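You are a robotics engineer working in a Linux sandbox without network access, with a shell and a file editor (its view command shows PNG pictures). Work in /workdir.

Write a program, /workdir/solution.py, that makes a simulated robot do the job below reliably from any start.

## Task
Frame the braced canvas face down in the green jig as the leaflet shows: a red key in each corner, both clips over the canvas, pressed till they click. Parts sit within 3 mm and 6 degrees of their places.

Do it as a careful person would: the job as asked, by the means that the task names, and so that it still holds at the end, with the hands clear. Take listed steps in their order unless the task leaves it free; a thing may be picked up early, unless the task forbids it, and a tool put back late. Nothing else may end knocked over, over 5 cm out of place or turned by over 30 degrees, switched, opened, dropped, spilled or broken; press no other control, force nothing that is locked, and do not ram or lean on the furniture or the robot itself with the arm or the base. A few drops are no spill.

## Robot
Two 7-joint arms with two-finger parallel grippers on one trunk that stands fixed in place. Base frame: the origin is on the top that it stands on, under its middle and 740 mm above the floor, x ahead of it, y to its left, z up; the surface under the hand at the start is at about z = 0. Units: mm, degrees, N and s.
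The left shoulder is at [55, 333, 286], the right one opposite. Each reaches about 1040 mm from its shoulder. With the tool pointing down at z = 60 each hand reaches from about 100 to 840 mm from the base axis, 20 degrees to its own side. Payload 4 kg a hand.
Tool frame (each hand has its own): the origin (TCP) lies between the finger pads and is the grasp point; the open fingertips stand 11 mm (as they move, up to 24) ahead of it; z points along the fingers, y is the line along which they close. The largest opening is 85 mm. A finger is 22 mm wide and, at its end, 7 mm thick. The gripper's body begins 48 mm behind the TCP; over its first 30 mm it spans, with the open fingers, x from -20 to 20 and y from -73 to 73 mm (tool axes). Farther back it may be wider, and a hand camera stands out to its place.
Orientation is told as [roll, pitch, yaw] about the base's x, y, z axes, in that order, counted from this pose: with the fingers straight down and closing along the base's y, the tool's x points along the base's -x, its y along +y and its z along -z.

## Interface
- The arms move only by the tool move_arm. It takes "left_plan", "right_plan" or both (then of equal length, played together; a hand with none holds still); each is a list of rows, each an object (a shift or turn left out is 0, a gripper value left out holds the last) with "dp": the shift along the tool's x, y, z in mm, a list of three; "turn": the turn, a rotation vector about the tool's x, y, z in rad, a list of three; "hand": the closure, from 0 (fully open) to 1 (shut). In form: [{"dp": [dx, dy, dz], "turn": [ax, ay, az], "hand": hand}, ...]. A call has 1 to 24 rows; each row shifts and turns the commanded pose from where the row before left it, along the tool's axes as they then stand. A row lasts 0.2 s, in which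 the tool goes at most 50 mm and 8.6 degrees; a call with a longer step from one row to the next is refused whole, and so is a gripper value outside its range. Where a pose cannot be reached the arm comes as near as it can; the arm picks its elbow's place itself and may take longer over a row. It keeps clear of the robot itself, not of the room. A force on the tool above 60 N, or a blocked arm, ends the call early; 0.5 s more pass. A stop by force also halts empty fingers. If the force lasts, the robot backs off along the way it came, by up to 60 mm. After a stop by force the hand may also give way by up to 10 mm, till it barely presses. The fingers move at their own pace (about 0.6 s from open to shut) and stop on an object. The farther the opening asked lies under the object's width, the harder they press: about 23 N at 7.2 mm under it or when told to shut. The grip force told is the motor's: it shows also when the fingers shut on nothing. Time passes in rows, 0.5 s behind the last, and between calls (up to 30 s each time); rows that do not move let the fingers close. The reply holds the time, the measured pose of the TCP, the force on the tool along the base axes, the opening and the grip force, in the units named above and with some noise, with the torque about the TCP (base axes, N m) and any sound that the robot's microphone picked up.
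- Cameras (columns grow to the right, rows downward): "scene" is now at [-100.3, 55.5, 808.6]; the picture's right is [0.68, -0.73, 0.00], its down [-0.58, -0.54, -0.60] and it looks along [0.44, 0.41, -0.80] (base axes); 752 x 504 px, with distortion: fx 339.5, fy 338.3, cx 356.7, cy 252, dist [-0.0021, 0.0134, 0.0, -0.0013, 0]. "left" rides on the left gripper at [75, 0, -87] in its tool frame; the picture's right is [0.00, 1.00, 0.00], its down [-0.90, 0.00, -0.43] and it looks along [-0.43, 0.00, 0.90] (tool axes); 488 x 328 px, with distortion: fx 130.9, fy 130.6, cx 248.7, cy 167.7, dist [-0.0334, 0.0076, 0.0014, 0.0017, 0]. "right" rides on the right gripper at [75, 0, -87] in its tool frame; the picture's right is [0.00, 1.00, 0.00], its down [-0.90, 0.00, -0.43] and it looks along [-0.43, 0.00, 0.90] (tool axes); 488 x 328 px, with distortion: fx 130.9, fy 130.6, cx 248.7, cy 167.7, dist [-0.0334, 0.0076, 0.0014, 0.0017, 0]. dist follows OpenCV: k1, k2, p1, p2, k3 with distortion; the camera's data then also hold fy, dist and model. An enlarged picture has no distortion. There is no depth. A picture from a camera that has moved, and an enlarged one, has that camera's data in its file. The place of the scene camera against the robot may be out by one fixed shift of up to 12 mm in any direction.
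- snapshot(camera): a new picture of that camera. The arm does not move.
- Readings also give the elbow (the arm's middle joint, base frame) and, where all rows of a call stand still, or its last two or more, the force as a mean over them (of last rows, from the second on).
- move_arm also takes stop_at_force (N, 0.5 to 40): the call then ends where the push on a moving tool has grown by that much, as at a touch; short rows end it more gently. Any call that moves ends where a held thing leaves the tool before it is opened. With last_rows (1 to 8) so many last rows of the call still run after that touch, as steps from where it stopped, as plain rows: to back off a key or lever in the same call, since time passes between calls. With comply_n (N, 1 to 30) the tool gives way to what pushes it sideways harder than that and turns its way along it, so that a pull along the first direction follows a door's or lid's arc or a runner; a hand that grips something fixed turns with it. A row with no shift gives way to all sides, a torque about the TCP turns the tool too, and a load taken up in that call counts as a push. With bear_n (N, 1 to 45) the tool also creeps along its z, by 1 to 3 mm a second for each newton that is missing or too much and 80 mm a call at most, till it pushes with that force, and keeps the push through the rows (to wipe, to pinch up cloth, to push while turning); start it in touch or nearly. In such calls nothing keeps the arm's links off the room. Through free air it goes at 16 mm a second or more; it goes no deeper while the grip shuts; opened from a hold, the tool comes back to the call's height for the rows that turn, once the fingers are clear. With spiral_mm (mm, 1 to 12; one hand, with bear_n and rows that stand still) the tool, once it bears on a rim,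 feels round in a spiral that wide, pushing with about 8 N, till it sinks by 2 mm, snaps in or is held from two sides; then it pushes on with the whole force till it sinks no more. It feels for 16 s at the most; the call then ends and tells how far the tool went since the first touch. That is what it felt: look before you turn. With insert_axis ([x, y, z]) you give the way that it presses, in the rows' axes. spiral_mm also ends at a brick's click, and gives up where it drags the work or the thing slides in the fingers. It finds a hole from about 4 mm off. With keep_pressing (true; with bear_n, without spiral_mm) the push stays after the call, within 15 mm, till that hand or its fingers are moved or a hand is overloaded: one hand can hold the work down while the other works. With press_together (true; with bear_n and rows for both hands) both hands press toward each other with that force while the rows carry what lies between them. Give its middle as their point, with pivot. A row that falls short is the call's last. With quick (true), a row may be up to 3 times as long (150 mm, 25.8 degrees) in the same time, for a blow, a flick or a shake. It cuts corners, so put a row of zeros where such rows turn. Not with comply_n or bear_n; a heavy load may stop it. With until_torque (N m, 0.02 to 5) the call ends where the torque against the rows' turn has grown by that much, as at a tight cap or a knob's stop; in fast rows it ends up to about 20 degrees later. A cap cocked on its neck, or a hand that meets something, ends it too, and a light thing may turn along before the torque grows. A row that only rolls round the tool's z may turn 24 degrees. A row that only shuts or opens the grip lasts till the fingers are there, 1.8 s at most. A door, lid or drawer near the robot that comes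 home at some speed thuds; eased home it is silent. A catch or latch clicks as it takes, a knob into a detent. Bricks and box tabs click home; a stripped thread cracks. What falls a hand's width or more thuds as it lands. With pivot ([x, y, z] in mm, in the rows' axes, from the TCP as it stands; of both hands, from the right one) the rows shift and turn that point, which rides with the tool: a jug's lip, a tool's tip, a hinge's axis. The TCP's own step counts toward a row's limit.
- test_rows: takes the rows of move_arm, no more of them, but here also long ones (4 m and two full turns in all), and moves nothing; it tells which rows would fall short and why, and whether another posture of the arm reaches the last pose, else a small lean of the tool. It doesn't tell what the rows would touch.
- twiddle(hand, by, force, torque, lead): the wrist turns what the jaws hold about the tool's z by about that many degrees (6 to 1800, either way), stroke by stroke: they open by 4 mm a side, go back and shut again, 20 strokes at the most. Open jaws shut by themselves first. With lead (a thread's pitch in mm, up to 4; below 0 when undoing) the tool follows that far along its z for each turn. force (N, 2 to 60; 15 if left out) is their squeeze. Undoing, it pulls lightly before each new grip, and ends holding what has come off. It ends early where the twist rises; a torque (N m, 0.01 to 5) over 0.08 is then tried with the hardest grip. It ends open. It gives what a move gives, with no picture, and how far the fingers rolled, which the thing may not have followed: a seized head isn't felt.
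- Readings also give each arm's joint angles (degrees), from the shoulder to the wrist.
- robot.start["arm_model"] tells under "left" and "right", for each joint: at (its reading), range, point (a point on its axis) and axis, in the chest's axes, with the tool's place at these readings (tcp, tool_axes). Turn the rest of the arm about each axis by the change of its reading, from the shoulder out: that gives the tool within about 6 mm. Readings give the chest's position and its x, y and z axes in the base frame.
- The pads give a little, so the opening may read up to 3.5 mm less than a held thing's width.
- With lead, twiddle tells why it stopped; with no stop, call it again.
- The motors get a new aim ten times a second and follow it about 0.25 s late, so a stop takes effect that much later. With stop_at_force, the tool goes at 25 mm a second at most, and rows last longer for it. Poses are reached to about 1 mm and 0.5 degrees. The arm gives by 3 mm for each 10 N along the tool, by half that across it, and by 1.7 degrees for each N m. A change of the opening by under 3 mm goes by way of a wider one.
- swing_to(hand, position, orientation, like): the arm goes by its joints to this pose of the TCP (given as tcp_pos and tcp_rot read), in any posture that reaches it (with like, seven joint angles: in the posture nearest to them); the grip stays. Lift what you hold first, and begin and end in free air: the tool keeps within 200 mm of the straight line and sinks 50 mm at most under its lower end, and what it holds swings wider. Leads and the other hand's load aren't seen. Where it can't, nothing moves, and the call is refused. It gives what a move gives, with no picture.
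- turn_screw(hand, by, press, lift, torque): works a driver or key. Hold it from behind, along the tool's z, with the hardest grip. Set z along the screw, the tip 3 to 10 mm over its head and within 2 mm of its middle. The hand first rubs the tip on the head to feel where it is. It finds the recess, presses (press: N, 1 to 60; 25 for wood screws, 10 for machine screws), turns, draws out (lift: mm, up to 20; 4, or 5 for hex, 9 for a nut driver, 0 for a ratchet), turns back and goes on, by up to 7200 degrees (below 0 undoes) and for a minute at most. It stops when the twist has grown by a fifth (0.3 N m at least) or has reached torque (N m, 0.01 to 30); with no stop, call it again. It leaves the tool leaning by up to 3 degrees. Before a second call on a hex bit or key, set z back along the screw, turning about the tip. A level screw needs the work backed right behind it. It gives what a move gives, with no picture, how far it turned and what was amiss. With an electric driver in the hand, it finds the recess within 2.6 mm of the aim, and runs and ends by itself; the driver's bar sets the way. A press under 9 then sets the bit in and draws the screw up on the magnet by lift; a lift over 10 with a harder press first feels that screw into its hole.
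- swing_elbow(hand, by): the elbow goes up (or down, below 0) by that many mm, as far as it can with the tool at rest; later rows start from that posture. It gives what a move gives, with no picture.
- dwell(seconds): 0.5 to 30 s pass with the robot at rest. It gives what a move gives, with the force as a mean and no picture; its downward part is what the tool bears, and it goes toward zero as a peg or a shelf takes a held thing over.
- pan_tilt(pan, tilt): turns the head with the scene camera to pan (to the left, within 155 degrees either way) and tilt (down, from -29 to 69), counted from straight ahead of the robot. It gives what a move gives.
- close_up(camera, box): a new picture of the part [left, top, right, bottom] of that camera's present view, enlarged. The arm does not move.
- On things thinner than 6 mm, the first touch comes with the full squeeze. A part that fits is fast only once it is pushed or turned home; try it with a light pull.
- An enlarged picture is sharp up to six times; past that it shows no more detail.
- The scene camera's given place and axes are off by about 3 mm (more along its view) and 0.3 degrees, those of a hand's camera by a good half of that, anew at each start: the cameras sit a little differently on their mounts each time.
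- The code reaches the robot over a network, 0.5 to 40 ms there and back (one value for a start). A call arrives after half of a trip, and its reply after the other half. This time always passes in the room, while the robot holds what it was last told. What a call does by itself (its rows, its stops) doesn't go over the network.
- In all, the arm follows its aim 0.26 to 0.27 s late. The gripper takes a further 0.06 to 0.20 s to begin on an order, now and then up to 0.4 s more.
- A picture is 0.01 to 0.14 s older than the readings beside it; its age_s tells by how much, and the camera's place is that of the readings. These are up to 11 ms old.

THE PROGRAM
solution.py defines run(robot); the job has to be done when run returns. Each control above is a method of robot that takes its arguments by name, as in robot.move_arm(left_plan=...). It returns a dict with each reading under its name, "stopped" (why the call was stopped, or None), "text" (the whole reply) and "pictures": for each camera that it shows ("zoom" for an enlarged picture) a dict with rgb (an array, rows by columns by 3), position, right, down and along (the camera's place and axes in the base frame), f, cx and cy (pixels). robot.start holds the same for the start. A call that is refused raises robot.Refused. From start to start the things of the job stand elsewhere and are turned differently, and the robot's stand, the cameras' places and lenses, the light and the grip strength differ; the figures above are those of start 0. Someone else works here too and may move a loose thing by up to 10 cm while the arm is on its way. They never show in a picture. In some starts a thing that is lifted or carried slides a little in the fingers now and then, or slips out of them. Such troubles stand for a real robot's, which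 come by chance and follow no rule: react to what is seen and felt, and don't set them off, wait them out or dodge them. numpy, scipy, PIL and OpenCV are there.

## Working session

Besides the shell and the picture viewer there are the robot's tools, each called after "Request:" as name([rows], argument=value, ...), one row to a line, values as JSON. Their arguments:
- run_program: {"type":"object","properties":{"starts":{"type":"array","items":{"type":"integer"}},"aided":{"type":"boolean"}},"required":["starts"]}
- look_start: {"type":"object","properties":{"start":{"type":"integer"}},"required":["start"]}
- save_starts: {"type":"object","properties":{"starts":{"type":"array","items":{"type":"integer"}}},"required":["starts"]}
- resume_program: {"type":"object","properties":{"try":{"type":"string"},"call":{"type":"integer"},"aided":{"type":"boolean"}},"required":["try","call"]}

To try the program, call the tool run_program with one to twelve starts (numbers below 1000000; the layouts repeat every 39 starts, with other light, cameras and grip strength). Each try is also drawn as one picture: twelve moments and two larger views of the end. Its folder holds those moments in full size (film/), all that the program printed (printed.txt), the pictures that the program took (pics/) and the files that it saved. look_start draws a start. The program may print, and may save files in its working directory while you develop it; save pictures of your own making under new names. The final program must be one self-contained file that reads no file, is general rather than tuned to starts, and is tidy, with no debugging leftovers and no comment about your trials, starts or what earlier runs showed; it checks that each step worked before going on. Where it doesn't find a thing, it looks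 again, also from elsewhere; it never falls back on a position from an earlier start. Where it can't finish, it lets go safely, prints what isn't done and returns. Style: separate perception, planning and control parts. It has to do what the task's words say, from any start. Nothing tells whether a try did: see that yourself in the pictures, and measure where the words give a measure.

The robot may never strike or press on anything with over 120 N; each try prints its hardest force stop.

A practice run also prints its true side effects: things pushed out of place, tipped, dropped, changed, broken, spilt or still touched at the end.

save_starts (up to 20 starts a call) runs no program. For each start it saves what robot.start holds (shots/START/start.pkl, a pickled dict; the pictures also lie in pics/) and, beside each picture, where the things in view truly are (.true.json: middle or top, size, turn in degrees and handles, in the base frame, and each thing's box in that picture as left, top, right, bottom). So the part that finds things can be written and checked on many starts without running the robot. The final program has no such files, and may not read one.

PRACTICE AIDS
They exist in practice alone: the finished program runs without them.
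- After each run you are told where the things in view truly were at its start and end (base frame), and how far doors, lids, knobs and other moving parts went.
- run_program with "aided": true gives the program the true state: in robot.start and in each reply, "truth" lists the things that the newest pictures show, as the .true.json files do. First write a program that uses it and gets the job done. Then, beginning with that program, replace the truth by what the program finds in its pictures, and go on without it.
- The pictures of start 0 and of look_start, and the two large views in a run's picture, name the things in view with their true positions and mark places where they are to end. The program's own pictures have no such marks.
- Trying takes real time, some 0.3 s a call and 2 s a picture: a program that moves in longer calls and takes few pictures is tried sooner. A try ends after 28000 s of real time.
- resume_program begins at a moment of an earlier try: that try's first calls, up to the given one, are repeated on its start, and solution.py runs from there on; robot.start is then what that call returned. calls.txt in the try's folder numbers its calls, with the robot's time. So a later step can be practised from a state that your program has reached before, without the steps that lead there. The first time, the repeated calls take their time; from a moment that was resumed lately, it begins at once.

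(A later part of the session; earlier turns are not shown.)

```bash
cd /workdir; cat src/10_models.py; cat src/40_recognition.py
```

```text
# ======================================================================================
# Part models. Each part's origin is on its underside, with z up as it lies in the frame.
# ======================================================================================

BOARD_HALF = (147.4, 121.5)     # the jig's board; x runs along the long mouldings
BOARD_TOP = 12.0
NEST_HALF = (124.9, 99.7)       # the inner faces of its corner blocks
BLOCK_WIDTH, BLOCK_REACH, BLOCK_HEIGHT = 14.0, 40.0, 12.7
BLOCK_BEVEL = (2.0, 3.6)        # inward, downward
SCREW_X, SCREW_RADIUS = 139.0, 4.0

FRAME_HALF = (123.9, 98.5)      # half the lengths of the long and the short mouldings
MOULDING_WIDTH, MOULDING_HEIGHT = 34.0, 22.0
FRAME_TOP = BOARD_TOP + MOULDING_HEIGHT
LIP_WIDTH, LIP_HEIGHT = 7.0, 6.5
POCKET_ALONG = 24.0             # from the tip of a mitre to the middle of its pocket
POCKET = (11.2, 7.0, 4.0)       # reach from the mitre, half width there, half width at the mitre
POCKET_DEPTH = 15.5
PIN_Y, PIN_RADIUS, PIN_HEIGHT = 3.0, 2.5, 7.0

KEY = (10.9, 6.1, 3.35)         # half length, half width at the ends, half width at the waist
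KEY_HEIGHT = 15.0
KEY_BEVEL = (1.2, 2.2)          # inward, along the height; it is the same either way up

CANVAS_HALF, CANVAS_HEIGHT = (88.9, 63.5), 14.8
CANVAS_BAR, BRACE_WIDTH, CLOTH = 20.0, 17.8, 1.0

CLIP_RADIUS, CLIP_HEIGHT, CLIP_BEVEL, HOLE_RADIUS = 7.75, 15.6, 0.45, 2.8
TONGUE = (30.4, 5.7, 2.0)       # reach along y, half width, thickness

LEAFLET = (210.0, 145.0, 265.0, 193.0)      # half width, lean of the top edge, height, depth

QUADRANTS = ((1, 1), (-1, 1), (-1, -1), (1, -1))


def jig_shape():
    shape = Shape("green", np.pi)
    (bx, by), (nx, ny) = BOARD_HALF, NEST_HALF
    board = rectangle(-bx, bx, -by, by)
    shape.add_tower([(board, 0), (board, BOARD_TOP)])
    shape.plan = [(board, BOARD_TOP)]
    shape.details = [((sx * nx, sy * ny, BOARD_TOP), 48) for sx, sy in QUADRANTS]
    top = BOARD_TOP + BLOCK_HEIGHT
    for sx, sy in QUADRANTS:
        across = rectangle(sx * nx, sx * (nx + BLOCK_WIDTH),
                           sy * (ny - BLOCK_REACH), sy * (ny + BLOCK_WIDTH))
        along = rectangle(sx * (nx - BLOCK_REACH), sx * nx, sy * ny, sy * (ny + BLOCK_WIDTH))
        for block in (across, along):
            shape.add_tower([(block, BOARD_TOP), (block, top - BLOCK_BEVEL[1]),
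                             (inset(block, BLOCK_BEVEL[0]), top)])
    for x in (-SCREW_X, SCREW_X):
        shape.add_mark(circle(SCREW_RADIUS, x, corners=16), BOARD_TOP + 0.3)
    return shape


def mitred(half_length, width):
    """Outline of a moulding whose outer face is at y = -MOULDING_WIDTH / 2."""
    y = -MOULDING_WIDTH / 2
    return np.array([(-half_length, y), (half_length, y),
                     (half_length - width, y + width), (width - half_length, y + width)])


def moulding_shape(half_length, with_pin):
    shape = Shape("gold")
    body = mitred(half_length, MOULDING_WIDTH)
    foot = mitred(half_length, MOULDING_WIDTH + LIP_WIDTH)
    reach, wide, narrow = POCKET
    along, inward = np.array([-1, 1]) / 2 ** 0.5, np.array([-1, -1]) / 2 ** 0.5
    pocket = np.array([body[1] + (POCKET_ALONG + a) * along + b * inward
                       for a, b in ((-narrow, 0), (-wide, reach), (wide, reach), (narrow, 0))])
    end = np.vstack([body[1], pocket, body[2]])
    top = np.vstack([end, end[::-1] * [-1, 1]])
    shape.add_mark(top, MOULDING_HEIGHT)
    shape.plan = [(top, MOULDING_HEIGHT)]
    shape.details = [((s * (half_length - 20), 0, MOULDING_HEIGHT), 38) for s in (-1, 1)]
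    shape.telling = 0.44
    shape.solids += [Solid(prism(body, 0, MOULDING_HEIGHT)), Solid(prism(foot, 0, LIP_HEIGHT))]
    if with_pin:
        pin = circle(PIN_RADIUS, 0, PIN_Y, corners=8)
        shape.solids.append(Solid(prism(pin, MOULDING_HEIGHT, MOULDING_HEIGHT + PIN_HEIGHT)))
    return shape


def rolled_moulding(upright, angle):
    """A moulding that has rolled from its back toward its outer side by an angle. It is set up again toward -y."""
    outer, inner, lip = -MOULDING_WIDTH / 2, MOULDING_WIDTH / 2, MOULDING_WIDTH / 2 + LIP_WIDTH
    profile = np.array([(outer, 0), (lip, 0), (lip, LIP_HEIGHT), (inner, LIP_HEIGHT),
                        (inner, MOULDING_HEIGHT), (outer, MOULDING_HEIGHT)])
    reach = upright.solids[0].corners[:, 0].max() - (profile[:, 0] - outer)
    shape = Shape(upright.cue)
    shape.add_loft([np.c_[-reach, profile], np.c_[reach, profile]], (0, 1), True)
    shape.solids = upright.solids
    shape.details = [((x, 0, MOULDING_HEIGHT / 2), radius) for (x, _, _), radius in upright.details]
    middle = (0, LIP_WIDTH / 2, MOULDING_HEIGHT / 2)
    return shape.toppled(middle, (0, 180, 0), (angle, 0, 0), (0, 0, 180 if angle < -45 else 0))


def key_shape():
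    shape = Shape("red", np.pi)
    a, b, c = KEY
    bow = np.array([(a, -b), (a, b), (0, c), (-a, b), (-a, -b), (0, -c)])
    face, bevel = inset(bow, KEY_BEVEL[0]), KEY_BEVEL[1]
    levels = [(face, 0), (bow, bevel), (bow, KEY_HEIGHT - bevel), (face, KEY_HEIGHT)]
    shape.add_loft([at_height(outline, z) for outline, z in levels])
    shape.plan = [(bow, KEY_HEIGHT / 2)]
    shape.details = [((0, 0, KEY_HEIGHT), 26)]
    for wing in ([0, 1, 2, 5], [2, 3, 4, 5]):
        shape.solids.append(Solid(np.vstack([at_height(o[wing], z) for o, z in levels])))
    return shape


def canvas_shape():
    shape = Shape("any", np.pi)
    (cx, cy), bar, brace = CANVAS_HALF, CANVAS_BAR, BRACE_WIDTH / 2
    outer, inner = rectangle(-cx, cx, -cy, cy), rectangle(bar - cx, cx - bar, bar - cy, cy - bar)
    shape.plan = [(outline, CANVAS_HEIGHT) for outline in
                  (outer, inner, rectangle(-brace, brace, bar - cy, cy - bar))]
    shape.details = [((sx * (cx - bar), sy * (cy - bar), CANVAS_HEIGHT), 45) for sx, sy in QUADRANTS]
    shape.add_mark(outer, CANVAS_HEIGHT)
    shape.add_mark(inner, CANVAS_HEIGHT)
    shape.solids.append(Solid(prism(outer, 0, CLOTH)))
    shape.solids.append(Solid(prism(rectangle(-brace, brace, -cy, cy), 0, CANVAS_HEIGHT)))
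    for s in (-1, 1):
        shape.add_mark(np.array([(s * brace, bar - cy), (s * brace, cy - bar)]), CANVAS_HEIGHT, False)
        for outline in (rectangle(s * cx, s * (cx - bar), -cy, cy),
                        rectangle(-cx, cx, s * cy, s * (cy - bar))):
            shape.solids.append(Solid(prism(outline, 0, CANVAS_HEIGHT)))
    return shape


def clip_shape():
    shape = Shape("dark")
    knob = circle(CLIP_RADIUS, corners=32)
    shape.add_tower([(knob, 0), (knob, CLIP_HEIGHT - CLIP_BEVEL), (inset(knob, CLIP_BEVEL), CLIP_HEIGHT)], (2,))
    reach, half, thickness = TONGUE
    tongue = rectangle(-half, half, 4, reach)
    x, y, z = shape.edges[:, :2].mean(1).T
    apart = (np.abs(x) > half) | (y < 0) | (z > 0)      # from where the knob runs on into the tongue
    shape.edges, shape.sharp = shape.edges[apart], shape.sharp[apart]
    shape.add_tower([(tongue, 0.3), (tongue, thickness)])
    hole = at_height(circle(HOLE_RADIUS, corners=16), 0)
    shape.add_edges(hole, np.roll(hole, -1, 0), -UP, -UP, True)
    shape.plan = [(knob, CLIP_HEIGHT), (rectangle(-half, half, CLIP_RADIUS, reach), thickness)]
    shape.details = [((0, 10, 5), 32)]
    return shape


def leaflet_shape():
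    """A board that leans back, away from its foot edge along x, with a prop behind it."""
    shape = Shape("any")
    half, lean, height, depth = LEAFLET
    face = np.array([(-half, 0, 0), (half, 0, 0), (half, lean, height), (-half, lean, height)])
    normal = unit(np.array([0, -height, lean]))
    shape.add_edges(face, np.roll(face, -1, 0), normal, normal, True)
    shape.solids.append(Solid(np.vstack([face, (-half, depth, 0), (half, depth, 0)])))
    return shape


JIG, STANDING_LEAFLET = jig_shape(), leaflet_shape()
SHAPES = {"long moulding": moulding_shape(FRAME_HALF[0], True),
          "short moulding": moulding_shape(FRAME_HALF[1], False),
          "canvas": canvas_shape(), "key": key_shape(), "clip": clip_shape()}
MOULDINGS = ("long moulding", "short moulding")

# Toppled parts. A quarter turn about y that lifts their +x end sets them up again, or a step toward it.
KEY_MIDDLE, CLIP_MIDDLE = (0, 0, KEY_HEIGHT / 2), (0, 0, CLIP_HEIGHT / 2)
KEY_ON_SIDE = SHAPES["key"].toppled(KEY_MIDDLE, (0, 0, 90), (0, 90, 0))
KEY_ON_END = SHAPES["key"].toppled(KEY_MIDDLE, (0, 90, 0))
CLIPS_ON_SIDE = [SHAPES["clip"].toppled(CLIP_MIDDLE, (0, 0, yaw), (0, 90, 0)) for yaw in (-3.7, 183.7)]
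CLIPS_ON_TOP = [SHAPES["clip"].toppled(CLIP_MIDDLE, (0, 180, 0), (0, 0, -90), (0, tip, 0)) for tip in (0, 28)]
ROLLED = {kind: [rolled_moulding(SHAPES[kind], angle) for angle in angles]
          for kind, angles in (("long moulding", (90, 20, -30, -65.7)), ("short moulding", (90, 0, -65.7)))}
TOPPLED = {"key": [KEY_ON_SIDE, KEY_ON_END], "clip": CLIPS_ON_SIDE + CLIPS_ON_TOP, **ROLLED}
LIES = {kind: [shape] + TOPPLED.get(kind, []) for kind, shape in SHAPES.items()}


def frame_places():
    """For each kind of part, in the order of the leaflet, its places in the jig."""
    x, y = np.subtract(FRAME_HALF, MOULDING_WIDTH / 2)
    key_x, key_y = np.subtract(FRAME_HALF, POCKET_ALONG / 2 ** 0.5)
    long_ones = [flat(0, -y, BOARD_TOP), flat(0, y, BOARD_TOP, np.pi)]
    return {"long moulding": long_ones,
            "short moulding": [flat(s * x, 0, BOARD_TOP, s * np.pi / 2) for s in (-1, 1)],
            "key": [flat(sx * key_x, sy * key_y, FRAME_TOP - POCKET_DEPTH, -sx * sy * np.pi / 4)
                    for sx, sy in QUADRANTS],
            "canvas": [flat(0, 0, BOARD_TOP + LIP_HEIGHT)],
            "clip": [pose @ flat(0, PIN_Y, MOULDING_HEIGHT) for pose in long_ones]}


PLACES = frame_places()
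CARRIERS = {"key": 2, "canvas": 4, "clip": 1}       # on how many mouldings a part rests

# The gripper, in the tool frame.
FULL_OPENING = 85.3
PAD_HALF_WIDTH, PAD_THICKNESS, PAD_LENGTH = 11.0, 7.0, 38.0


def fingertip(opening):
    """How far the fingertips stand ahead of the TCP; they ride on a parallel linkage."""
    return np.sqrt(57.15 ** 2 - (opening / 2 - 4.9) ** 2) - 32.9


@lru_cache(maxsize=None)
def gripper_solids(opening):
    """The body, the palm, and each finger's pad, back and links."""
    tip, inner = fingertip(opening), opening / 2
    solids = [Solid(prism(rectangle(-38, 38, -43, 43), -142, -62)),
              Solid(prism(rectangle(-20, 20, -30, 30), -62, -48))]
    for s in (-1, 1):
        def slice_at(z, half, y0, y1):
            return at_height(rectangle(-half, half, s * y0, s * y1), z)
        root = tip - PAD_LENGTH
        solids += [
            Solid(np.vstack([slice_at(z, PAD_HALF_WIDTH, inner, inner + PAD_THICKNESS)
                             for z in (root, tip)])),
            Solid(np.vstack([slice_at(z, 8, inner + 2, inner + 15) for z in (root, tip - 7)])),
            Solid(np.vstack([slice_at(root + 4, 19, inner, inner + 18),
                             slice_at(root - 18, 19, max(inner - 18, 0), inner + 34),
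                             slice_at(-62, 19, 0, 66 + opening / 12),
                             slice_at(-85, 19, 0, 66 + opening / 12)]))]
    return solids


# ======================================================================================
# Perception, part 4: finding the room and the parts in pictures
# ======================================================================================

GOOD_FIT = 0.5      # how well a thing's edges have to agree with the pictures
FAIR_FIT = 0.34     # and how well those of each of its details
LIKELY_FIT = 0.65   # above which a candidate is looked at before anything else
PLAIN_FIT = 0.75    # above which there is no need to try other shapes
LEDGES = (BOARD_TOP, BOARD_TOP + LIP_HEIGHT + CLOTH, BOARD_TOP + BLOCK_HEIGHT, FRAME_TOP)     # where a part may land

# The table's borders: direction from the jig, the stretch in which each is sought, and how far along it.
BORDERS = (("left", np.pi, 480, 800, (-350, 300)), ("back", np.pi / 2, 380, 600, (-580, 800)),
           ("front", -np.pi / 2, 200, 700, (-600, 600)))


def guess_jig(view):
    """What looks most like the jig in a wide view of the head camera, its y axis pointing away from the robot."""
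    (_, pose), = Chart(np.eye(4), (-100, -700), (900, 900), 4).matches(JIG, [view], 1)
    return pose if pose[:3, 1] @ place_of(pose) > 0 else pose @ flat(0, 0, 0, np.pi)


def find_jig(guess, views):
    """The jig's pose; its height tells by how much that of the camera is out."""
    fit = locate(JIG, guess, views, 10, 4 * DEG, height=12) if views else None
    return fit.pose if fit and fit.score > GOOD_FIT else None


def find_leaflet(jig, view):
    """The leaflet, which stands behind the jig."""
    fit = locate(STANDING_LEAFLET, jig @ flat(0, 190), [view], 160, 20 * DEG)
    in_sight = view.sees(apply(fit.pose, STANDING_LEAFLET.skin)).mean()
    return fit.pose if fit.score > GOOD_FIT and in_sight > 0.55 else None


def find_border(jig, views, heading, nearest, farthest, along):
    """How far from the jig, in a direction, the table ends at a wall or an edge; None if that is not in sight."""
    chart = Chart(jig @ flat(0, 0, 0, heading - np.pi / 2), (along[0], nearest), (along[1], farthest), 4)
    edges = chart.edges(views, "any", 0, 1.0)
    seen = edges != 0
    strength = (-edges.real * seen).sum(1) / (seen.sum(1) + 20)
    return nearest + 4 * int(strength.argmax()) if strength.max() > 0.15 else None


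def candidates(world, kind, views, points, fallen):
    """(shape, pose), the likeliest first, where the views suggest a part that is not known yet.

    A part that may have fallen is also sought toppled, and on top of the other things.
    """
    upright, found = SHAPES[kind], []
    cell, count, most, sag = (1.5, 100, 30, 4) if upright.small else (3, 40, 10, 14)
    layers = [(world.chart_over(points, upright.radius + 20, cell), 0.0)]
    if fallen and norm(points - place_of(world.jig)).min() < JIG.radius + upright.radius:
        layers += [(world.chart_over(JIG.corners_at(world.jig), 2 * upright.radius, cell), z) for z in LEDGES]
    for shape in LIES[kind] if fallen else [upright]:
        options = []
        for chart, z in layers:
            for score, pose in chart.matches(shape, views, count // 5 if z else count, z):
                for rest in rests(world, shape, pose, fallen) if score > (0.18 if shape.small else 0.28) else ():
                    if abs(rest[2, 3] - z) < sag and world.has_room(shape, rest) and not world.has_twin(kind, rest):
                        options += rated(world, shape, rest, views, score)
        found += sorted(options, key=lambda option: -option[0])[:most if shape is upright else most // 2]
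    return [(shape, pose) for _, shape, pose in sorted(found, key=lambda option: -option[0])]


def rated(world, shape, pose, views, score):
    """A list with (rating, shape, pose) for a match in a chart, or an empty one if it has the wrong colour."""
    if shape.small:
        fit = refine(shape, pose, views, world.things(near=place_of(pose), within=shape.radius + 40), reach=4)
        return [(evidence(fit, views), shape, fit.pose)]
    if shape.cue == "gold" and gold_share(world, shape, pose, views) < 0.3:
        return []
    return [(score - 0.08 * is_astray(shape, pose), shape, pose)]


def rests(world, shape, pose, fallen):
    """How a part that is seen at a level pose may lie: on the table or, if it may have fallen, on other things."""
    on_things = [rest for rest in ([settled(shape, pose, world.things())] if fallen else []) if rest[2, 3] > 0]
    return on_things if pose[2, 3] else [pose] + on_things


def fit_near(shape, pose, views, others, reach):
    """The best fit near a pose. A part that lies level keeps its height, whatever the camera's may be out by."""
    tilted = pose[2, 2] < np.cos(0.5 * DEG)
    fit = locate(shape, pose, views, reach, shape.period / 2 if shape.small else reach / shape.radius, others,
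                 height=0 if shape.small else 2, tilt=0.06 * tilted)
    return fit if tilted else replace(fit, pose=levelled(fit.pose, pose[2, 3]))


def suggested(shape, pose, views, others):
    """The fit of a candidate, if the views make a closer look at it worth while."""
    if shape.small:
        fit = refine(shape, pose, views, others, reach=4)
        red = shape.cue == "red" and colour_match(shape, fit.pose, views) > 0.8
        return fit if red or evidence(fit, views) > 0.38 else None
    fit = fit_near(shape, pose, views, others, 16)
    return fit if fit.score > 0.45 and min(fit.detail_scores, default=1) > 0.25 else None


def is_sound(fit):
    """Whether the pictures bear out a fit, and each of its details that is in sight."""
    return len(fit.points) > 12 and fit.score > GOOD_FIT and min(fit.detail_scores, default=1) > FAIR_FIT


def is_plain(fit):
    return fit.score > PLAIN_FIT and min(fit.detail_scores, default=0) > LIKELY_FIT


def is_telling(world, fit):
    """Whether enough of a part is in sight to tell its kind. One end of a moulding does if the others are known."""
    if len(fit.detail_scores) >= min(len(fit.shape.details), 3):
        return True
    return fit.shape.cue == "gold" and is_plain(fit) and not all(map(world.missing, MOULDINGS))


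def merit(fit):
    """A fit's score, with credit for a moulding's pockets: little else tells it from one that lies on its back."""
    if fit.shape.small:
        return fit.whole_score
    has_pockets = any(fit.shape is SHAPES[kind] for kind in MOULDINGS)
    return fit.score + 0.4 * has_pockets * np.mean(fit.detail_scores or [FAIR_FIT])


def fits_at_rest(shape, pose, views, others, reach):
    """Fits of a small part near a pose, at heights at which the things under it let it lie, or leaning on them."""
    fit = fit_near(shape, pose, views, others, reach)
    rest = settled(shape, fit.pose, others)
    distance, angle = gap_between(rest, fit.pose)
    fits = [fit] if distance < 5 else []
    if distance > 1 or angle > 3 * DEG:
        fits.append(fit_near(shape, rest, views, others, 8))
    if rest[2, 3] > 1 and fits[-1].whole_score > 0.4:
        leaning = refine(shape, fits[-1].pose, views, others, ALL_MOVES, (5, 5, 4, 0.2, 0.2, 0.1), reach=16)
        fits += [leaning] if leaning.whole_score > fits[-1].whole_score + 0.08 else []
    return fits


def best_fit(shapes, pose, views, others, reach):
    """The best fit near the pose of a part that has one of some shapes, of which the first is the likeliest."""
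    fits = []
    for shape in shapes:
        if shape.small and len(shapes) > 1:
            fits += fits_at_rest(shape, pose, views, others, reach)
        else:
            one_way = shape.small or shape is shapes[0] and shape in SHAPES.values()
            fits += [fit_near(shape, pose @ flat(0, 0, 0, yaw), views, others, reach)
                     for yaw in ((0,) if one_way else (0, np.pi))]
        if len(fits) == 1 and is_plain(fits[0]):
            break
    return max(fits, key=lambda fit: merit(fit) + 0.03 * (fit.shape is shapes[0]))


def recognise(shapes, pose, views, others=(), reach=8.0):
    """That fit, if the views bear it out."""
    fit = best_fit(shapes, pose, views, others, reach) if views else None
    return fit if fit and is_sound(fit) else None


def colours_at(points, views, others=()):
    """The colours at those of the points that are in sight."""
    return np.vstack([np.zeros((0, 3))] + [view.colours(points)[view.sees(points, 0, others)] for view in views])


def colour_match(shape, pose, views):
    """From 0 to 1: how much of a key is red, or how much of a clip is grey and darker than what lies around it."""
    body = colours_at(apply(pose, shape.core), views) + 4
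    if shape.cue == "red":
        return is_red(body).sum() / (len(body) + 1)
    ground = colours_at(apply(pose, shape.halo), views, [solid.grown(2) for solid in shape.solids_at(pose)]) + 4
    grey = body[body.max(1) < 1.55 * body.min(1)]
    return (1.06 * grey.sum(1)[:, None] < ground.sum(1)).sum() / (len(body) * len(ground) + 1)


def evidence(fit, views):
    """How much speaks for a small part. Glare may take away its colour, so plain edges make up for that."""
    return (fit.whole_score + fit.crosswise_score) / 2 + 0.25 * colour_match(fit.shape, fit.pose, views)


def is_red(colours):
    """Red, or pink with glare; not gold, brown or grey."""
    r, g, b = np.moveaxis(colours, -1, 0)
    return r - g > np.maximum(0.13 * r, 3 * (g - b))


def is_gold(colours, white):
    """Gold, or as bright with glare as the picture gets."""
    r, g, b = colours.T
    return (g - b > 0.25 * (g + b + 8)) & (r > g) | (r > 0.93 * white[0]) & (g > 0.93 * white[1])


def gold_share(world, shape, pose, views, itself=None):
    """How much of a moulding's core looks gold, leaving out where known parts lie before or behind it."""
    line = [(x * shape.radius, y, 0) for x in np.linspace(-0.7, 0.7, 15) for y in (-5, 5)]
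    core = apply(pose, shape.solids[0].corners.mean(0) + line)
    near = [part for part in world.parts if gap_between(part.pose, pose)[0] < 2.5 * shape.radius]
    known = [solid for part in near if part is not itself for solid in part.solids()]
    gold = []
    for view in views:
        seen = core[view.sees(core)]
        for solid in known if len(seen) else ():
            seen = seen[~solid.hides(2 * seen - view.eye, view.eye)]
        gold += list(is_gold(view.colours(seen), view.white)) if len(seen) else []
    return sum(gold) / (len(gold) + 2)


def shows_key(seat, views):
    """Whether there is red in both pockets of a key's place, and none about them."""
    def red_share(outline):
        red = is_red(colours_at(apply(seat, at_height(outline, KEY_HEIGHT)), views))
        return red.mean() if len(red) > len(outline) / 3 else np.nan
    wings = [red_share(circle(2, x, corners=12)) for x in (-6, 6)]
    return all(share > 0.5 for share in wings) and red_share(circle(1) * (15, 10)) < 0.12


def is_mirage(world, fit, views, itself=None):
    """Whether a fit only borrows its looks: from other things, or from a key that sits in its place.

    The less a part is expected, the more it takes to believe in it.
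    """
    shape, pose = fit.shape, fit.pose
    if shape.cue == "gold":
        as_known = itself and itself.shape is shape and is_plain(fit)
        return not as_known and gold_share(world, shape, pose, views, itself) < 0.6
    if shape.small and (fit.score + 0.25 * colour_match(shape, pose, views) < 0.6 if itself
                        else evidence(fit, views) < (0.66 if is_astray(shape, pose) else 0.57)):
        return True
    return shape.cue == "red" and any(norm(key.pose[:2, 3] - pose[:2, 3]) < 14 and shows_key(key.pose, views)
                                      for key in world.fitted("key"))


def fit_in_hand(load, tool, views):
    """Where a held part is; it may have slid down between the pads, and a clip may have rolled on its knob."""
    shape, pose = load.part.shape, tool @ load.in_tool
    rolls = shape is SHAPES["clip"]
    twists = np.vstack([in_axes(tool, ALL_MOVES[:5]), in_axes(pose if rolls else tool, ALL_MOVES[5:])])
    slack = (0.7, 0.4, 1.0, 0.01, 0.01, 0.3 if rolls else 0.01)
    fits = [refine(shape, shifted(pose, -slide * UP) @ flat(0, 0, 0, roll * DEG), views, (), twists, slack, reach=9)
            for slide in (0, 5, 8, 11) for roll in ((0, -5, 5, -10, 10, -15, 15, -21, 21) if rolls else (0,))]
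    return max(fits, key=lambda fit: fit.score + 0.07 * (fit is fits[0]))
```

```bash
cd /workdir; cat tools/tr.sh; cat tools/debug.py | head -150; ls runs | tail -20; cat tools/brief.sh
```

```text
#!/bin/bash
# tr.sh run fromtime [totime]
awk -v a=$2 -v b=${3:-99999} '{t=substr($0,2,4)+0; if (t>=a && t<=b) print}' /workdir/runs/$1/trace.txt | grep -v "  frame \|lower left\|press \|key seen\|heard\|grip " | grep -v "rec.* NO .* 0\.[0-3][0-9]:" | sed 's/ d ([^)]*)//' | cut -c1-140

# ---------------- development wrapper (never part of the final program) ----------------
import sys, pickle, time as _time, traceback
np.set_printoptions(suppress=True,precision=1,linewidth=200)
LOG=[]; _T0=_time.time(); _JOB=[None]
_OUT=open('trace.txt','w')
_print=print
_N=[0]; _TRUTH=[None]
_NAME={s:k+('' if i==0 else str(i)) for k,l in LIES.items() for i,s in enumerate(l)}
def _p(*a):
    t='[%4.0f|%3d]'%(_JOB[0].rig.reading['time'],_N[0])
    _print(t,*a,file=_OUT,flush=True)
    if a[0].startswith(('END','Trace','Not','Giving','The ','REFUSED')): _print(t,*[str(x)[-700:] for x in a])
print=_p
def _xy(P): return '(%.1f %.1f %.1f|%.1f%s)'%(P[0,3],P[1,3],P[2,3],yaw_of(P)/DEG,' t%.0f'%(np.arccos(P[2,2])/DEG) if P[2,2]<0.9999 else '')
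def _d(P): return '(%.1f %.1f %.1f|%.1f %.1f %.1f)'%(*P[:3,3],*(turn_of(P)/DEG))
def _wrap(cls,name,after=None,before=None):
    f=getattr(cls,name) if cls else globals()[name]
    def g(*a,**k):
        s=before(*a,**k) if before else None
        r=f(*a,**k)
        if after: after(r,s,*a,**k)
        return r
    if cls: setattr(cls,name,g)
    else: globals()[name]=g
_call0=Rig.call
def _call(rig,control,**k):
    try: r=_call0(rig,control,**k)
    except NoWay as e:
        _p('REFUSED',str(e)); _p('  from',[a.posture/DEG for a in rig.arms],{n:np.array(v) for n,v in k.items() if 'plan' not in n}); raise
    _N[0]+=1
    if 'truth' in r: _TRUTH[0]=r['truth']
    if r.get('stopped') and 'as much as was asked' not in r['stopped']: _p('STOPPED',control,r['stopped'][:110],[place_of(a.pose) for a in rig.arms if a.pose[2,3]<500])
    if 'spiral_mm' in k: _p('  spiral',r['text'][:300].replace('\n',' | '))
    m=re.search(r'heard:.*',r.get('text',''))
    if m: _p('   ',m.group(0))
    return r
Rig.call=_call
def _zoom(v,s,cam,*a,**k):
    occ=[('B',o.centres,np.array(o.radii)) if isinstance(o,Balls) else ('S',o.corners,o.planes) for o in v.occluders]
    arm=getattr(cam,'arm',None); v.idx=len(LOG)
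    LOG.append(dict(truth=_TRUTH[0],png=cv2.imencode('.png',v.rgb)[1],f=v.focal,c=v.centre,pose=v.pose,occ=occ,cam=cam.name,n=_N[0],tool=arm.pose if arm else None,
        parts=[(_NAME[p.shape],p.pose,p.place) for p in cam.world.parts],jig=cam.world.jig,leaflet=cam.world.leaflet,b=(cam.world.left,cam.world.back,cam.world.front),load=(_NAME[arm.load.part.shape],arm.load.in_tool) if arm and arm.load else None))
_wrap(Camera,'zoom',_zoom)
def _ix(views): return [v.idx for v in views] if len(views)<5 else '%d..%d'%(views[0].idx,views[-1].idx)
_wrap(Watcher,'survey_room',lambda r,s,w:_p('room',_xy(w.world.jig),'leaf',_xy(w.world.leaflet),w.world.left,w.world.back,w.world.front,'dz %.1f'%w.head.correction[2,3]))
_wrap(None,'fit_mount',lambda r,s,sh,P,views,o:_p('mount',_d(r[0]),'score %.2f'%r[1].score,'jig',_xy(r[1].pose),_ix(views)))
_fits=[]
_wrap(None,'locate',lambda r,s,*a,**k:_fits.append(r))
def _sc(f): return '%.2f:'%f.score+' '.join('%.2f'%d for d in f.detail_scores)
def _rec(r,s,shapes,pose,views,*a,**k):
    if views:
        f=max(_fits,key=lambda f:merit(f)+0.03*(f.shape is shapes[0]))
        _p('  rec',_NAME[f.shape],'OK' if r else 'NO',_xy(f.pose),'d',_xy(inverse(pose)@f.pose),_sc(f),'alt '+' '.join('%.2f'%g.score for g in _fits if g is not f) if len(_fits)>1 else '',_ix(views))
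_wrap(None,'recognise',_rec,lambda *a,**k:_fits.clear())
_wrap(None,'shows_key',lambda r,s,P,views:_p('  key seen',r,_ix(views)))
_wrap(None,'fit_in_hand',lambda r,s,load,tool,views:_p('  inhand',_NAME[load.part.shape],_sc(r),_d(rigid(apply(inverse(tool),place_of(r.pose))-place_of(load.in_tool),turn_of(inverse(tool)@r.pose@inverse(load.in_tool)))),_ix(views)))
_wrap(Planner,'transfer',lambda r,s,pl,parts,st:_p('PLAN',_NAME[parts[0].shape],r and '%s %s -> %s %s lean %.0f gc %.1f open %.0f cost %.1f'%(r.side,_xy(r.part.pose),r.goal.place,_xy(r.goal.pose),np.degrees(np.arcsin(r.grasp.tool[2,0])),r.grasp.cost,r.grasp.opening,r.cost),'%.1fs'%(_time.process_time()-s)),lambda *a:_time.process_time())
_wrap(Arm,'grip',lambda r,s,arm:arm.opening>3 and _p('  grip %.1f F %.0f'%(r,arm.read('grasp_force')),'err',place_of(arm.pose)-place_of(arm.aim)))
def _low(r,s,job,arm,pose,*a,**k): _p('  lower left %.1f'%r,'part-seat',_d(inverse(pose)@arm.pose@arm.load.in_tool),'F',np.array(arm.read('contact_force')))
_wrap(Hands,'lower',_low); _wrap(Hands,'feel_in',_low)
_wrap(Hands,'poise',lambda r,s,*a:r or _p('  poise touched'))
_wrap(Hands,'drag',lambda r,s,h,arm,part,t,g:_p('  dragged to',_xy(part.pose)))
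_wrap(Hands,'press',lambda r,s,job,arm,*a:_p('  press %.1f'%r,'F',np.array(arm.read('contact_force'))))
def _frame(r,s,w,*a,**k): _p('  frame',' '.join(_xy(inverse(w.world.nominal(p.kind,p.place))@p.pose) for p in w.world.fitted('long moulding','short moulding')),_ix(r))
_wrap(Watcher,'measure_frame',_frame)
_wrap(Job,'check',lambda r,s,job,part:_p('FITTED',part.kind,part.place,_xy(inverse(job.world.nominal(part.kind,part.place))@part.pose),len(LOG)-1))
_wrap(Watcher,'search',lambda r,s,w,*a,**k:_p('FOUND',r,len(w.world.parts),'cpu %.0f'%(_time.process_time()-s)),lambda *a,**k:_time.process_time())
_wrap(Mover,'go_to_see',lambda r,s,m,pt,d,**k:_p('see',np.atleast_2d(pt).mean(0),len(pt),r and r.side,len(LOG)))
_wrap(Space,'route',lambda r,s,*a,**k:(r is None or len(r)>2 or _time.process_time()-s>2) and _p('  route',r and len(r),'%.1fs'%(_time.process_time()-s)),lambda *a,**k:_time.process_time())
class _Stop(Exception): pass
_STOP=globals().get('STOP_AFTER'); _LIMIT=globals().get('LIMIT',1500)
_Job=Job
class Job(_Job):
    def __init__(self,robot): _JOB[0]=self; super().__init__(robot)
    def advance(self):
        if _STOP and _STOP in ('survey',self.world.next_kind()) or self.rig.reading['time']>_LIMIT: raise _Stop()
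        return super().advance()
if 'HOOK' in globals(): exec(HOOK)
_KIND={'long frame moulding':'long moulding','short frame moulding':'short moulding','butterfly key':'key','braced canvas':'canvas','canvas clip':'clip'}
def _verdict(job):
    w=job.world
    if w.jig is None: return
    job.watcher.head.face(place_of(w.jig))
    if _TRUTH[0] is None: return
    T=[(_KIND[t['name']],t) for t in _TRUTH[0] if t['name'] in _KIND]; worst=[0,0,0]; unseen=[]
    for kind in PLACES:
        for i in range(len(PLACES[kind])):
            N=w.nominal(kind,i); off={'long moulding':-3.5,'short moulding':-3.5,'clip':-11.5}.get(kind,0)
            e=[(*SHAPES[kind].gap_between(flat(t['centre'][0],t['centre'][1],N[2,3],t['yaw']*DEG)@flat(0,off),N),abs(t['centre'][2]-{'long moulding':26.5,'short moulding':23,'key':26,'canvas':26,'clip':42}[kind])) for k,t in T if k==kind]
            e=min(e,default=(99,0,0))
            if e[0]>20: unseen.append(kind)
            else: worst=np.maximum(worst,e)
    _p('END verdict worst %.1f mm %.1f deg dz %.1f'%(worst[0],worst[1]/DEG,worst[2]),'not there or unseen:',unseen)
_run=run
def run(robot):
    try: _run(robot)
    except _Stop: pass
    except Exception: _p('Trace',traceback.format_exc())
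    job=_JOB[0]
    try: _verdict(job)
    except Exception: _p('Trace',traceback.format_exc())
    _p('END real %.0f cpu %.0f pics %d'%(_time.time()-_T0,_time.process_time(),len(LOG)),'fitted',len(job.world.fitted(*PLACES)))
    pickle.dump(dict(log=LOG,final=[(_NAME[p.shape],p.pose,p.place) for p in job.world.parts],jig=job.world.jig),open('log.pkl','wb'))
042_start322
042_start323
042_start324
042_start325
042_start326
042_start327
042_start328
043_start329
043_start330
043_start331
043_start332
043_start333
043_start334
043_start335
043_start336
043_start337
043_start338
043_start339
043_start340
044_start338
#!/bin/bash
# brief.sh run-prefix : the unusual events of each try
for d in /workdir/runs/$1*; do echo "== ${d##*/}"; grep "Setback\|STOPPED\|NOW\|hook\|other lie\|heard: th\|-> None\|Giving\|Not fit\|Trace\|FOUND False\|REFUSED\|spiral\|None [0-9.]*s" $d/trace.txt | grep -v "Setback: stopped" | sed 's/moulding/m/g; s/ open .*//; s/; the commanded.*one//; s/; the commanded pose[^[]*//; s/\.[0-9] / /g; s/\.[0-9]|/|/g' | cut -c1-150; done
```

```bash
cd /workdir; sed -n 1,330p src/60_planning.py
```

```text
# ======================================================================================
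# Planning, part 2: free postures, and routes between them
# ======================================================================================

HOVER = 75.0            # how high over the table a part's underside is carried
LOOSE_HEIGHT = MOULDING_HEIGHT + PIN_HEIGHT
LINK_SLACK, HAND_SLACK = 20.0, 6.0
SWING_SLACK = 18.0      # how much further the hand and its load keep from the furniture on their way
SIGHT_LINE = unit(np.array([0, -0.2, 1]))      # in a hand camera's axes: clear of the fingers


@dataclass
class Load:
    """A part in the fingers."""
    part: Part
    grasp: "Grasp"
    in_tool: np.ndarray     # the part's pose in the tool frame, as last measured
    goal: "Goal"
    tries: int = 2          # how often it may still be offered to a place before it has to be taken anew


class Space:
    """The room that one arm has, with its fingers at an opening and with what they hold."""

    def __init__(self, world, chain, other_arm, opening=50.0, load=None):
        self.chain, self.load = chain, load
        self.furniture = world.furniture()
        self.bodies = Balls.joined([MAST, other_arm])
        self.floor = world.height() + 8
        self.jig = Solid(prism(rectangle(*np.outer(BOARD_HALF, (-1, 1)).ravel()), 0, self.floor)).moved(world.jig)
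        self.in_tool = finger_balls(opening)
        if load:
            points = np.vstack([solid.points(30) for solid in load.part.shape.solids_at(load.in_tool)])
            self.in_tool = np.vstack([self.in_tool, np.c_[points, np.zeros(len(points))]])

    def clearance(self, postures, at_work=False):
        """How much room each posture has to spare; at work, the fingers may go in among the things."""
        centres, radii = self.chain.balls(postures, self.in_tool)
        room = self.bodies.distance(centres)
        room[:, FOREARM:] = np.minimum(room[:, FOREARM:], self.chain.column().distance(centres[:, FOREARM:]))
        to_furniture = np.min([body.distance(centres) for body in self.furniture], 0)
        if at_work:
            room = np.min([room, centres[..., 2] - LOOSE_HEIGHT, self.jig.distance(centres)], 0)
            room[:, PALM:] = np.inf
        else:
            room = np.minimum(room, centres[..., 2] - self.floor)
            to_furniture[:, HAND:] -= SWING_SLACK
        room = np.minimum(room, to_furniture)
        upper_arm = norm(centres[:, HAND:, None] - centres[:, None, :ELBOW]) - radii[:ELBOW]
        room[:, HAND:] = np.minimum(room[:, HAND:], upper_arm.min(2))
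        slack = np.where(np.arange(len(radii)) < HAND, LINK_SLACK, HAND_SLACK)
        return (room - radii - slack)[:, SHOULDER:].min(1)

    def is_free(self, postures):
        return self.chain.within_range(postures, 4 * DEG) & (self.clearance(postures) > 0)

    def strain(self, postures, room):
        """A cost for being cramped, near a joint's limit or stretched out."""
        to_limit = np.minimum(postures - self.chain.low, self.chain.high - postures).min(1)
        return (np.maximum(1 - room / 25, 0) + np.maximum(1 - to_limit / (10 * DEG), 0)
                + 2 * np.maximum(1 - postures[:, 3] / (35 * DEG), 0) + 0.4 * np.abs(postures[:, [2, 4]]).max(1))

    def stances(self, pose, lift=0.0, onward=()):
        """Free postures `lift` above a tool pose, and their costs. From them the tool can go down and shift onward."""
        hover = shifted(pose, lift * UP)
        above = self.chain.postures(hover) if pose[2, 2] < -0.4 and not self.chain.is_refused(hover) else []
        if not len(above):
            return np.zeros((0, 7)), np.zeros(0)
        postures, room, good = above, self.clearance(above, True), True
        for target in [pose] + [shifted(pose, shift) for shift in onward]:
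            postures, miss = self.chain.settle(postures, target)
            room = np.minimum(room, self.clearance(postures, True))
            good = good & (room > 0) & (miss < 1) & self.chain.within_range(postures, 3 * DEG)
        return above[good], np.maximum(self.strain(above, room), self.strain(postures, room))[good]

    def upright(self, tools):
        """Where the top of the load, or the back of the empty hand, points."""
        return tools[:, :3, :3] @ (self.load.in_tool[:3, 2] if self.load else -UP)

    def passable(self, start, end, gently):
        """Whether the joints can go evenly from one posture to the other; gently is level and low."""
        path = np.linspace(start, end, int(np.abs(end - start).max() / (2.5 * DEG)) + 3)
        tools = self.chain.tools(path)
        places = tools[:, :3, 3]
        chord = places[-1] - places[0]
        share = ((places - places[0]) @ chord / max(chord @ chord, 1)).clip(0, 1)
        heights, lean = places[:, 2], np.arccos(self.upright(tools)[:, 2].clip(-1, 1))
        if norm(places - places[0] - share[:, None] * chord).max() > 160 or heights.min() < min(heights[[0, -1]]) - 35:
            return False
        if gently and (heights.max() > max(heights[[0, -1]]) + 30 or lean.max() > max(lean[[0, -1]]) + 12 * DEG):
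            return False
        room = self.clearance(path)
        leaving = [room[i] + 0.15 * norm(places - places[i]) for i in (0, -1)]
        return np.all(room > np.minimum(np.min(leaving, 0), 0) - 3)

    def waypoints(self, start, end, count, gently, random):
        """Free postures scattered about the way between two others, many of them upright."""
        share, spread = random.uniform(0.05, 0.95, (count, 1)), random.uniform(0, 0.8, (count, 1)) ** 2
        scattered = start + share * (end - start) + spread * random.normal(size=(count, 7))
        tools = self.chain.tools(scattered)
        up = self.upright(tools)
        righting = unit(np.cross(up, UP)) * np.arccos(up[:, 2:].clip(-1, 1))
        tools[:, :3, :3] = Rotation.from_rotvec(righting).as_matrix() @ tools[:, :3, :3]
        heights = self.chain.tools(np.array([start, end]))[:, 2, 3]
        rise = (20 if gently else 350) * random.uniform(size=count) ** 3
        tools[:, 2, 3] = np.interp(share[:, 0], (0, 1), heights) + rise
        postures, miss = self.chain.settle(scattered, tools, 6)
        postures = np.vstack([postures[miss < 30], scattered[:0 if gently else count // 2]])
        return postures[self.is_free(postures)]

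    def route(self, start, end, known, random, detour=False):
        """The postures to swing through, perhaps some known ones, and at last `end`; None if there is no way."""
        for gently, count, known_count in ((bool(self.load), 120, 0), (bool(self.load), 300, 8), (False, 300, 8)):
            if not detour and self.passable(start, end, gently):
                return [end]
            between = self.waypoints(start, end, count, gently, random)
            way = self.shortest_way(np.vstack([start, end, between, *known[:known_count]]), gently)
            if way:
                return way
        return self.explore(start, end, random)

    def shortest_way(self, nodes, gently):
        """The way from the first of some postures to the second, through at least one of the others."""
        lengths, free = cdist(nodes, nodes, "chebyshev") + 0.1 * cdist(nodes, nodes) + 0.3, set()
        lengths[0, 1] = lengths[1, 0] = np.inf
        for _ in range(500):
            _, onward = dijkstra(lengths, indices=1, return_predecessors=True)
            if onward[0] < 0:
                break
            way = [0]
            while way[-1] != 1:
                way.append(onward[way[-1]])
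            for leg in set(zip(way, way[1:])) - free:
                if self.passable(*nodes[list(leg)], gently):
                    free.add(leg)
                else:
                    lengths[leg] = lengths[leg[::-1]] = np.inf
            if free.issuperset(zip(way, way[1:])):
                return list(nodes[way[1:]])
        return None

    def explore(self, start, end, random):
        """Finds a way through a tight spot by growing trees of short swings from both ends till they meet."""
        trees = [[start]], [[end]]
        for turn in range(3000):
            own, other = trees[turn % 2], trees[1 - turn % 2]
            target = start + random.uniform() * (end - start) + random.normal(0, 0.9, 7)
            branch = own[norm(np.array([way[-1] for way in own]) - target).argmin()]
            step = branch[-1] + random.uniform(0.1, 0.8) * unit(target - branch[-1])
            if self.is_free(step) and self.passable(branch[-1], step, False):
                own.append(branch + [step])
                back = other[norm(np.array([way[-1] for way in other]) - step).argmin()]
                if self.passable(step, back[-1], False):
                    way = own[-1] + back[::-1]
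                    return self.shortened(way[::-1] if turn % 2 else way)
        return None

    def shortened(self, way):
        """Those postures after the first of a free way that cannot be skipped."""
        if len(way) == 1:
            return []
        last = max(i for i in range(1, len(way)) if i == 1 or self.passable(way[0], way[i], False))
        return [way[last]] + self.shortened(way[last:])


def travel(starts, ends):
    """The cost of going from each of some postures to each of some others."""
    return 0.4 * cdist(np.atleast_2d(starts), np.atleast_2d(ends), "chebyshev")


def resting_posture(world, chain, other_chain):
    """Upright, with the hand high up and turned away from the other arm as far as the walls allow."""
    outward = -np.sign(chain.shoulder[1])
    postures = np.array([(outward * swing, -8, 0, 62, 0, 100, 0) for swing in (40, 25, 10, -5, -20, -35, -50)]) * DEG
    room = Space(world, chain, other_chain.column()).clearance(postures)
    return postures[np.argmax(np.minimum(room, 30))]


# ======================================================================================
# Planning, part 3: grasps, transfers and places to look from
# ======================================================================================

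@dataclass
class Grip:
    """How a shape is taken."""
    lows: list          # (height of the fingertips over the part's underside, cost)
    top: float          # up to where the pads touch it
    ways: list          # (turn of the hand against the part in degrees, width between the pads, cost)
    offsets: list       # (along the pads, cost)
    tilt: float = 0.0   # of the hand toward the part's +y, in degrees; the other measures are tilted with it
    aside: float = 0.0  # of the hand along that y
    roll: float = 0.0   # how far a toppled moulding is then turned toward its -y side, in degrees


def either_way(*offsets):
    return [(0, 0)] + [(sign * offset, cost) for offset, cost in offsets for sign in (-1, 1)]


def across(width, cost=0.0):
    return [(yaw, width, cost) for yaw in (0, 180)]


def lengthwise(width, cost=0.0):
    return [(yaw, width, cost) for yaw in (-90, 90)]


def rolling_grip(shape, tilt, depth, roll):
    """Across, and only `depth` down the sides, so that the lower finger stays off the table when the hand turns."""
    _, y, z = apply(rigid(turn=(tilt * DEG, 0, 0)), np.vstack([solid.corners for solid in shape.solids[:2]])).T
    low = min(z[side * y > (side * y).max() - 0.5].max() for side in (-1, 1)) - depth
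    return Grip([(low, 0)], z.max(), across(np.ptp(y)), ALONG_MOULDING, tilt, (y.min() + y.max()) / 2, roll)


ALONG_MOULDING = either_way((22, 0.8), (44, 2.3))
MOULDING_GRIP = Grip([(9.5, 0), (BOARD_TOP + 3, 2.75)], MOULDING_HEIGHT, across(MOULDING_WIDTH), ALONG_MOULDING)
KNOB = 2 * CLIP_RADIUS
TO_CAMERA = [(-4, 0), (2, 1)]       # offsets that keep the pads off the table when a part is turned up
RISKY = 20.0                        # the cost of a grasp that is only tried when nothing else is left
GRIPS = {
    SHAPES["long moulding"]: MOULDING_GRIP,
    SHAPES["short moulding"]: MOULDING_GRIP,
    **{shape: rolling_grip(shape, *way) for shape, way in zip(
        ROLLED["long moulding"] + ROLLED["short moulding"],
        ((0, 11, 50), (0, 5.5, 43), (30, 6.5, 50), (24.3, 11, 70), (0, 11, 50), (15, 5.5, 61), (24.3, 11, 70)))},
    SHAPES["canvas"]: Grip([(5, 0)], CANVAS_HEIGHT, lengthwise(BRACE_WIDTH), either_way((15, 0.5))),
    SHAPES["key"]: Grip([(4.8, 0), (10, RISKY)], KEY_HEIGHT, lengthwise(2 * KEY[0]) + across(2 * KEY[1], 2.5),
                        either_way((6, 4))),
    KEY_ON_SIDE: Grip([(3, 0)], 2 * KEY[1], across(2 * KEY[0]) + lengthwise(KEY_HEIGHT, 1), TO_CAMERA),
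    KEY_ON_END: Grip([(3, 0)], 2 * KEY[0], across(2 * KEY[1]) + lengthwise(KEY_HEIGHT, 1), TO_CAMERA),
    SHAPES["clip"]: Grip([(5.5, 0)], CLIP_HEIGHT, [(yaw - 90, KNOB, abs(yaw) / 120) for yaw in range(-150, 181, 30)],
                         either_way((6, 4))),
    **{shape: Grip([(3, 0), (9.5, 2)], CLIP_HEIGHT, across(KNOB), TO_CAMERA) for shape in CLIPS_ON_TOP},
    **{shape: Grip([(3, 0), (5.5, 2)], KNOB, across(KNOB) + lengthwise(CLIP_HEIGHT, 2), either_way((8.5, 0), (11, 1)))
       for shape in CLIPS_ON_SIDE}}
LEANS = (0, 12, -12, 24, -24, 36, -36, 48, 60)      # above 0 the camera is on the upper side
RIGHTING = 72 * DEG     # how far a toppled key or clip is turned; it falls the rest of the way
SWEEP = 45.0            # how far the opening hand draws a rolled moulding on, so that it trips over
TURNING_HEIGHT = 14.0   # how far over the table such turns end
FINGER_MARGIN = 2.5
COLUMN_LIMITS = (59.5, 54.0)    # how near the robot lets the pads, and the rest of a gripper, come to a column's axis
RELEASE_PLAY = 8.0      # how much wider than the part the fingers open to let go of it


@dataclass(eq=False)
class Grasp:
    tool: np.ndarray    # the tool's pose in the part's frame
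    width: float        # of the part between the pads; 0 if the closed fingers only press on it
    opening: float      # on the way down
    cost: float


@dataclass(eq=False)
class Goal:
    pose: np.ndarray
    place: int = None   # None for a free spot on the table


@dataclass
class Transfer:
    cost: float
    side: str
    part: Part
    grasp: Grasp
    posture: np.ndarray     # hovering over the part
    goal: Goal


def pads_over(turned, opening, low, top):
    """The tool pose whose pads reach down to `low`, with what they cover below `top` about the z axis."""
    x, z = np.meshgrid(np.linspace(-PAD_HALF_WIDTH, PAD_HALF_WIDTH, 23), fingertip(opening) - np.arange(PAD_LENGTH))
    pad = apply(turned, np.c_[x.ravel(), np.zeros(x.size), z.ravel()])
    rise = low - pad[:, 2].min()
    x, y, _ = pad[pad[:, 2] + rise <= top].mean(0)
    return shifted(turned, (-x, -y, rise))


def leaning(yaw, lean):
    """The hand, turned about the vertical and leaning about its closing line, in degrees."""
    return flat(0, 0, 0, yaw * DEG) @ TOOL_DOWN @ rigid(turn=(0, lean * DEG, 0))


@lru_cache(maxsize=None)
def grasps(shape):
    """All grasps of a shape, the best first."""
    grip, found = GRIPS[shape], []
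    for (yaw, width, way_cost), (offset, offset_cost), (low, low_cost), lean in itertools.product(
            grip.ways, grip.offsets, grip.lows, LEANS):
        tool = shifted(pads_over(leaning(yaw, lean), width, low, grip.top), offset * flat(0, 0, 0, yaw * DEG)[:3, 0])
        tool = rigid(turn=(-grip.tilt * DEG, 0, 0)) @ shifted(tool, (0, grip.aside, 0))
        cost = way_cost + offset_cost + low_cost + (abs(lean) / 15) ** 1.5
        found += [Grasp(tool, width, width + 18, cost), Grasp(tool, width, width + 9, cost + 0.5)]
    return sorted(found, key=lambda grasp: grasp.cost)


@lru_cache(maxsize=None)
def touches(shape):
    """Ways to set the closed fingers on top of a shape, a little above it; beside the pin, if it has one."""
    height = max(solid.corners[:, 2].max() for solid in shape.solids[:2]) + FINGER_MARGIN + 0.5
    spots = (-25, 25) if shape is SHAPES["long moulding"] else (0,)
    found = []
    for x, yaw, lean, aside in itertools.product(spots, range(0, 360, 15), LEANS, (0, -4, 4)):
        tool = shifted(pads_over(leaning(yaw, lean), 0, height, height + 0.5), (x, 0, 0)) @ flat(0, aside)
        found.append(Grasp(tool, 0, 0, abs(lean) / 12 + abs(aside) / 2))
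    return sorted(found, key=lambda grasp: grasp.cost)


@lru_cache(maxsize=None)
def footprint(shape):
    """Points over the table that a part takes up with the fingers, and with the hand if that is to roll it over."""
    corners = shape.corners_at(np.eye(4))
    bodies = [Solid(corners), Solid(prism(circle(grasps(shape)[0].opening / 2 + 12, corners=8), 0, 1))]
    if GRIPS[shape].roll:
        bodies += [Solid(np.vstack([corners, corners - (0, SWEEP + 15, 0)])),
                   Solid(prism(rectangle(-60, 60, -190, 0), 0, 1))]
    points = np.vstack([body.points(6) for body in bodies]) * (1, 1, 0)
    return points[np.unique(np.round(points / 12), axis=0, return_index=True)[1]]


def is_on_edge(part, pose):
    """Whether this is the pose in which a toppled moulding is held to be tripped over."""
    return part.rolled and pose[2, 1] > 0.6


def sweep_from(pose):
    """The level shift that trips it over."""
    return -SWEEP * levelled(pose, 0)[:3, 1]
```

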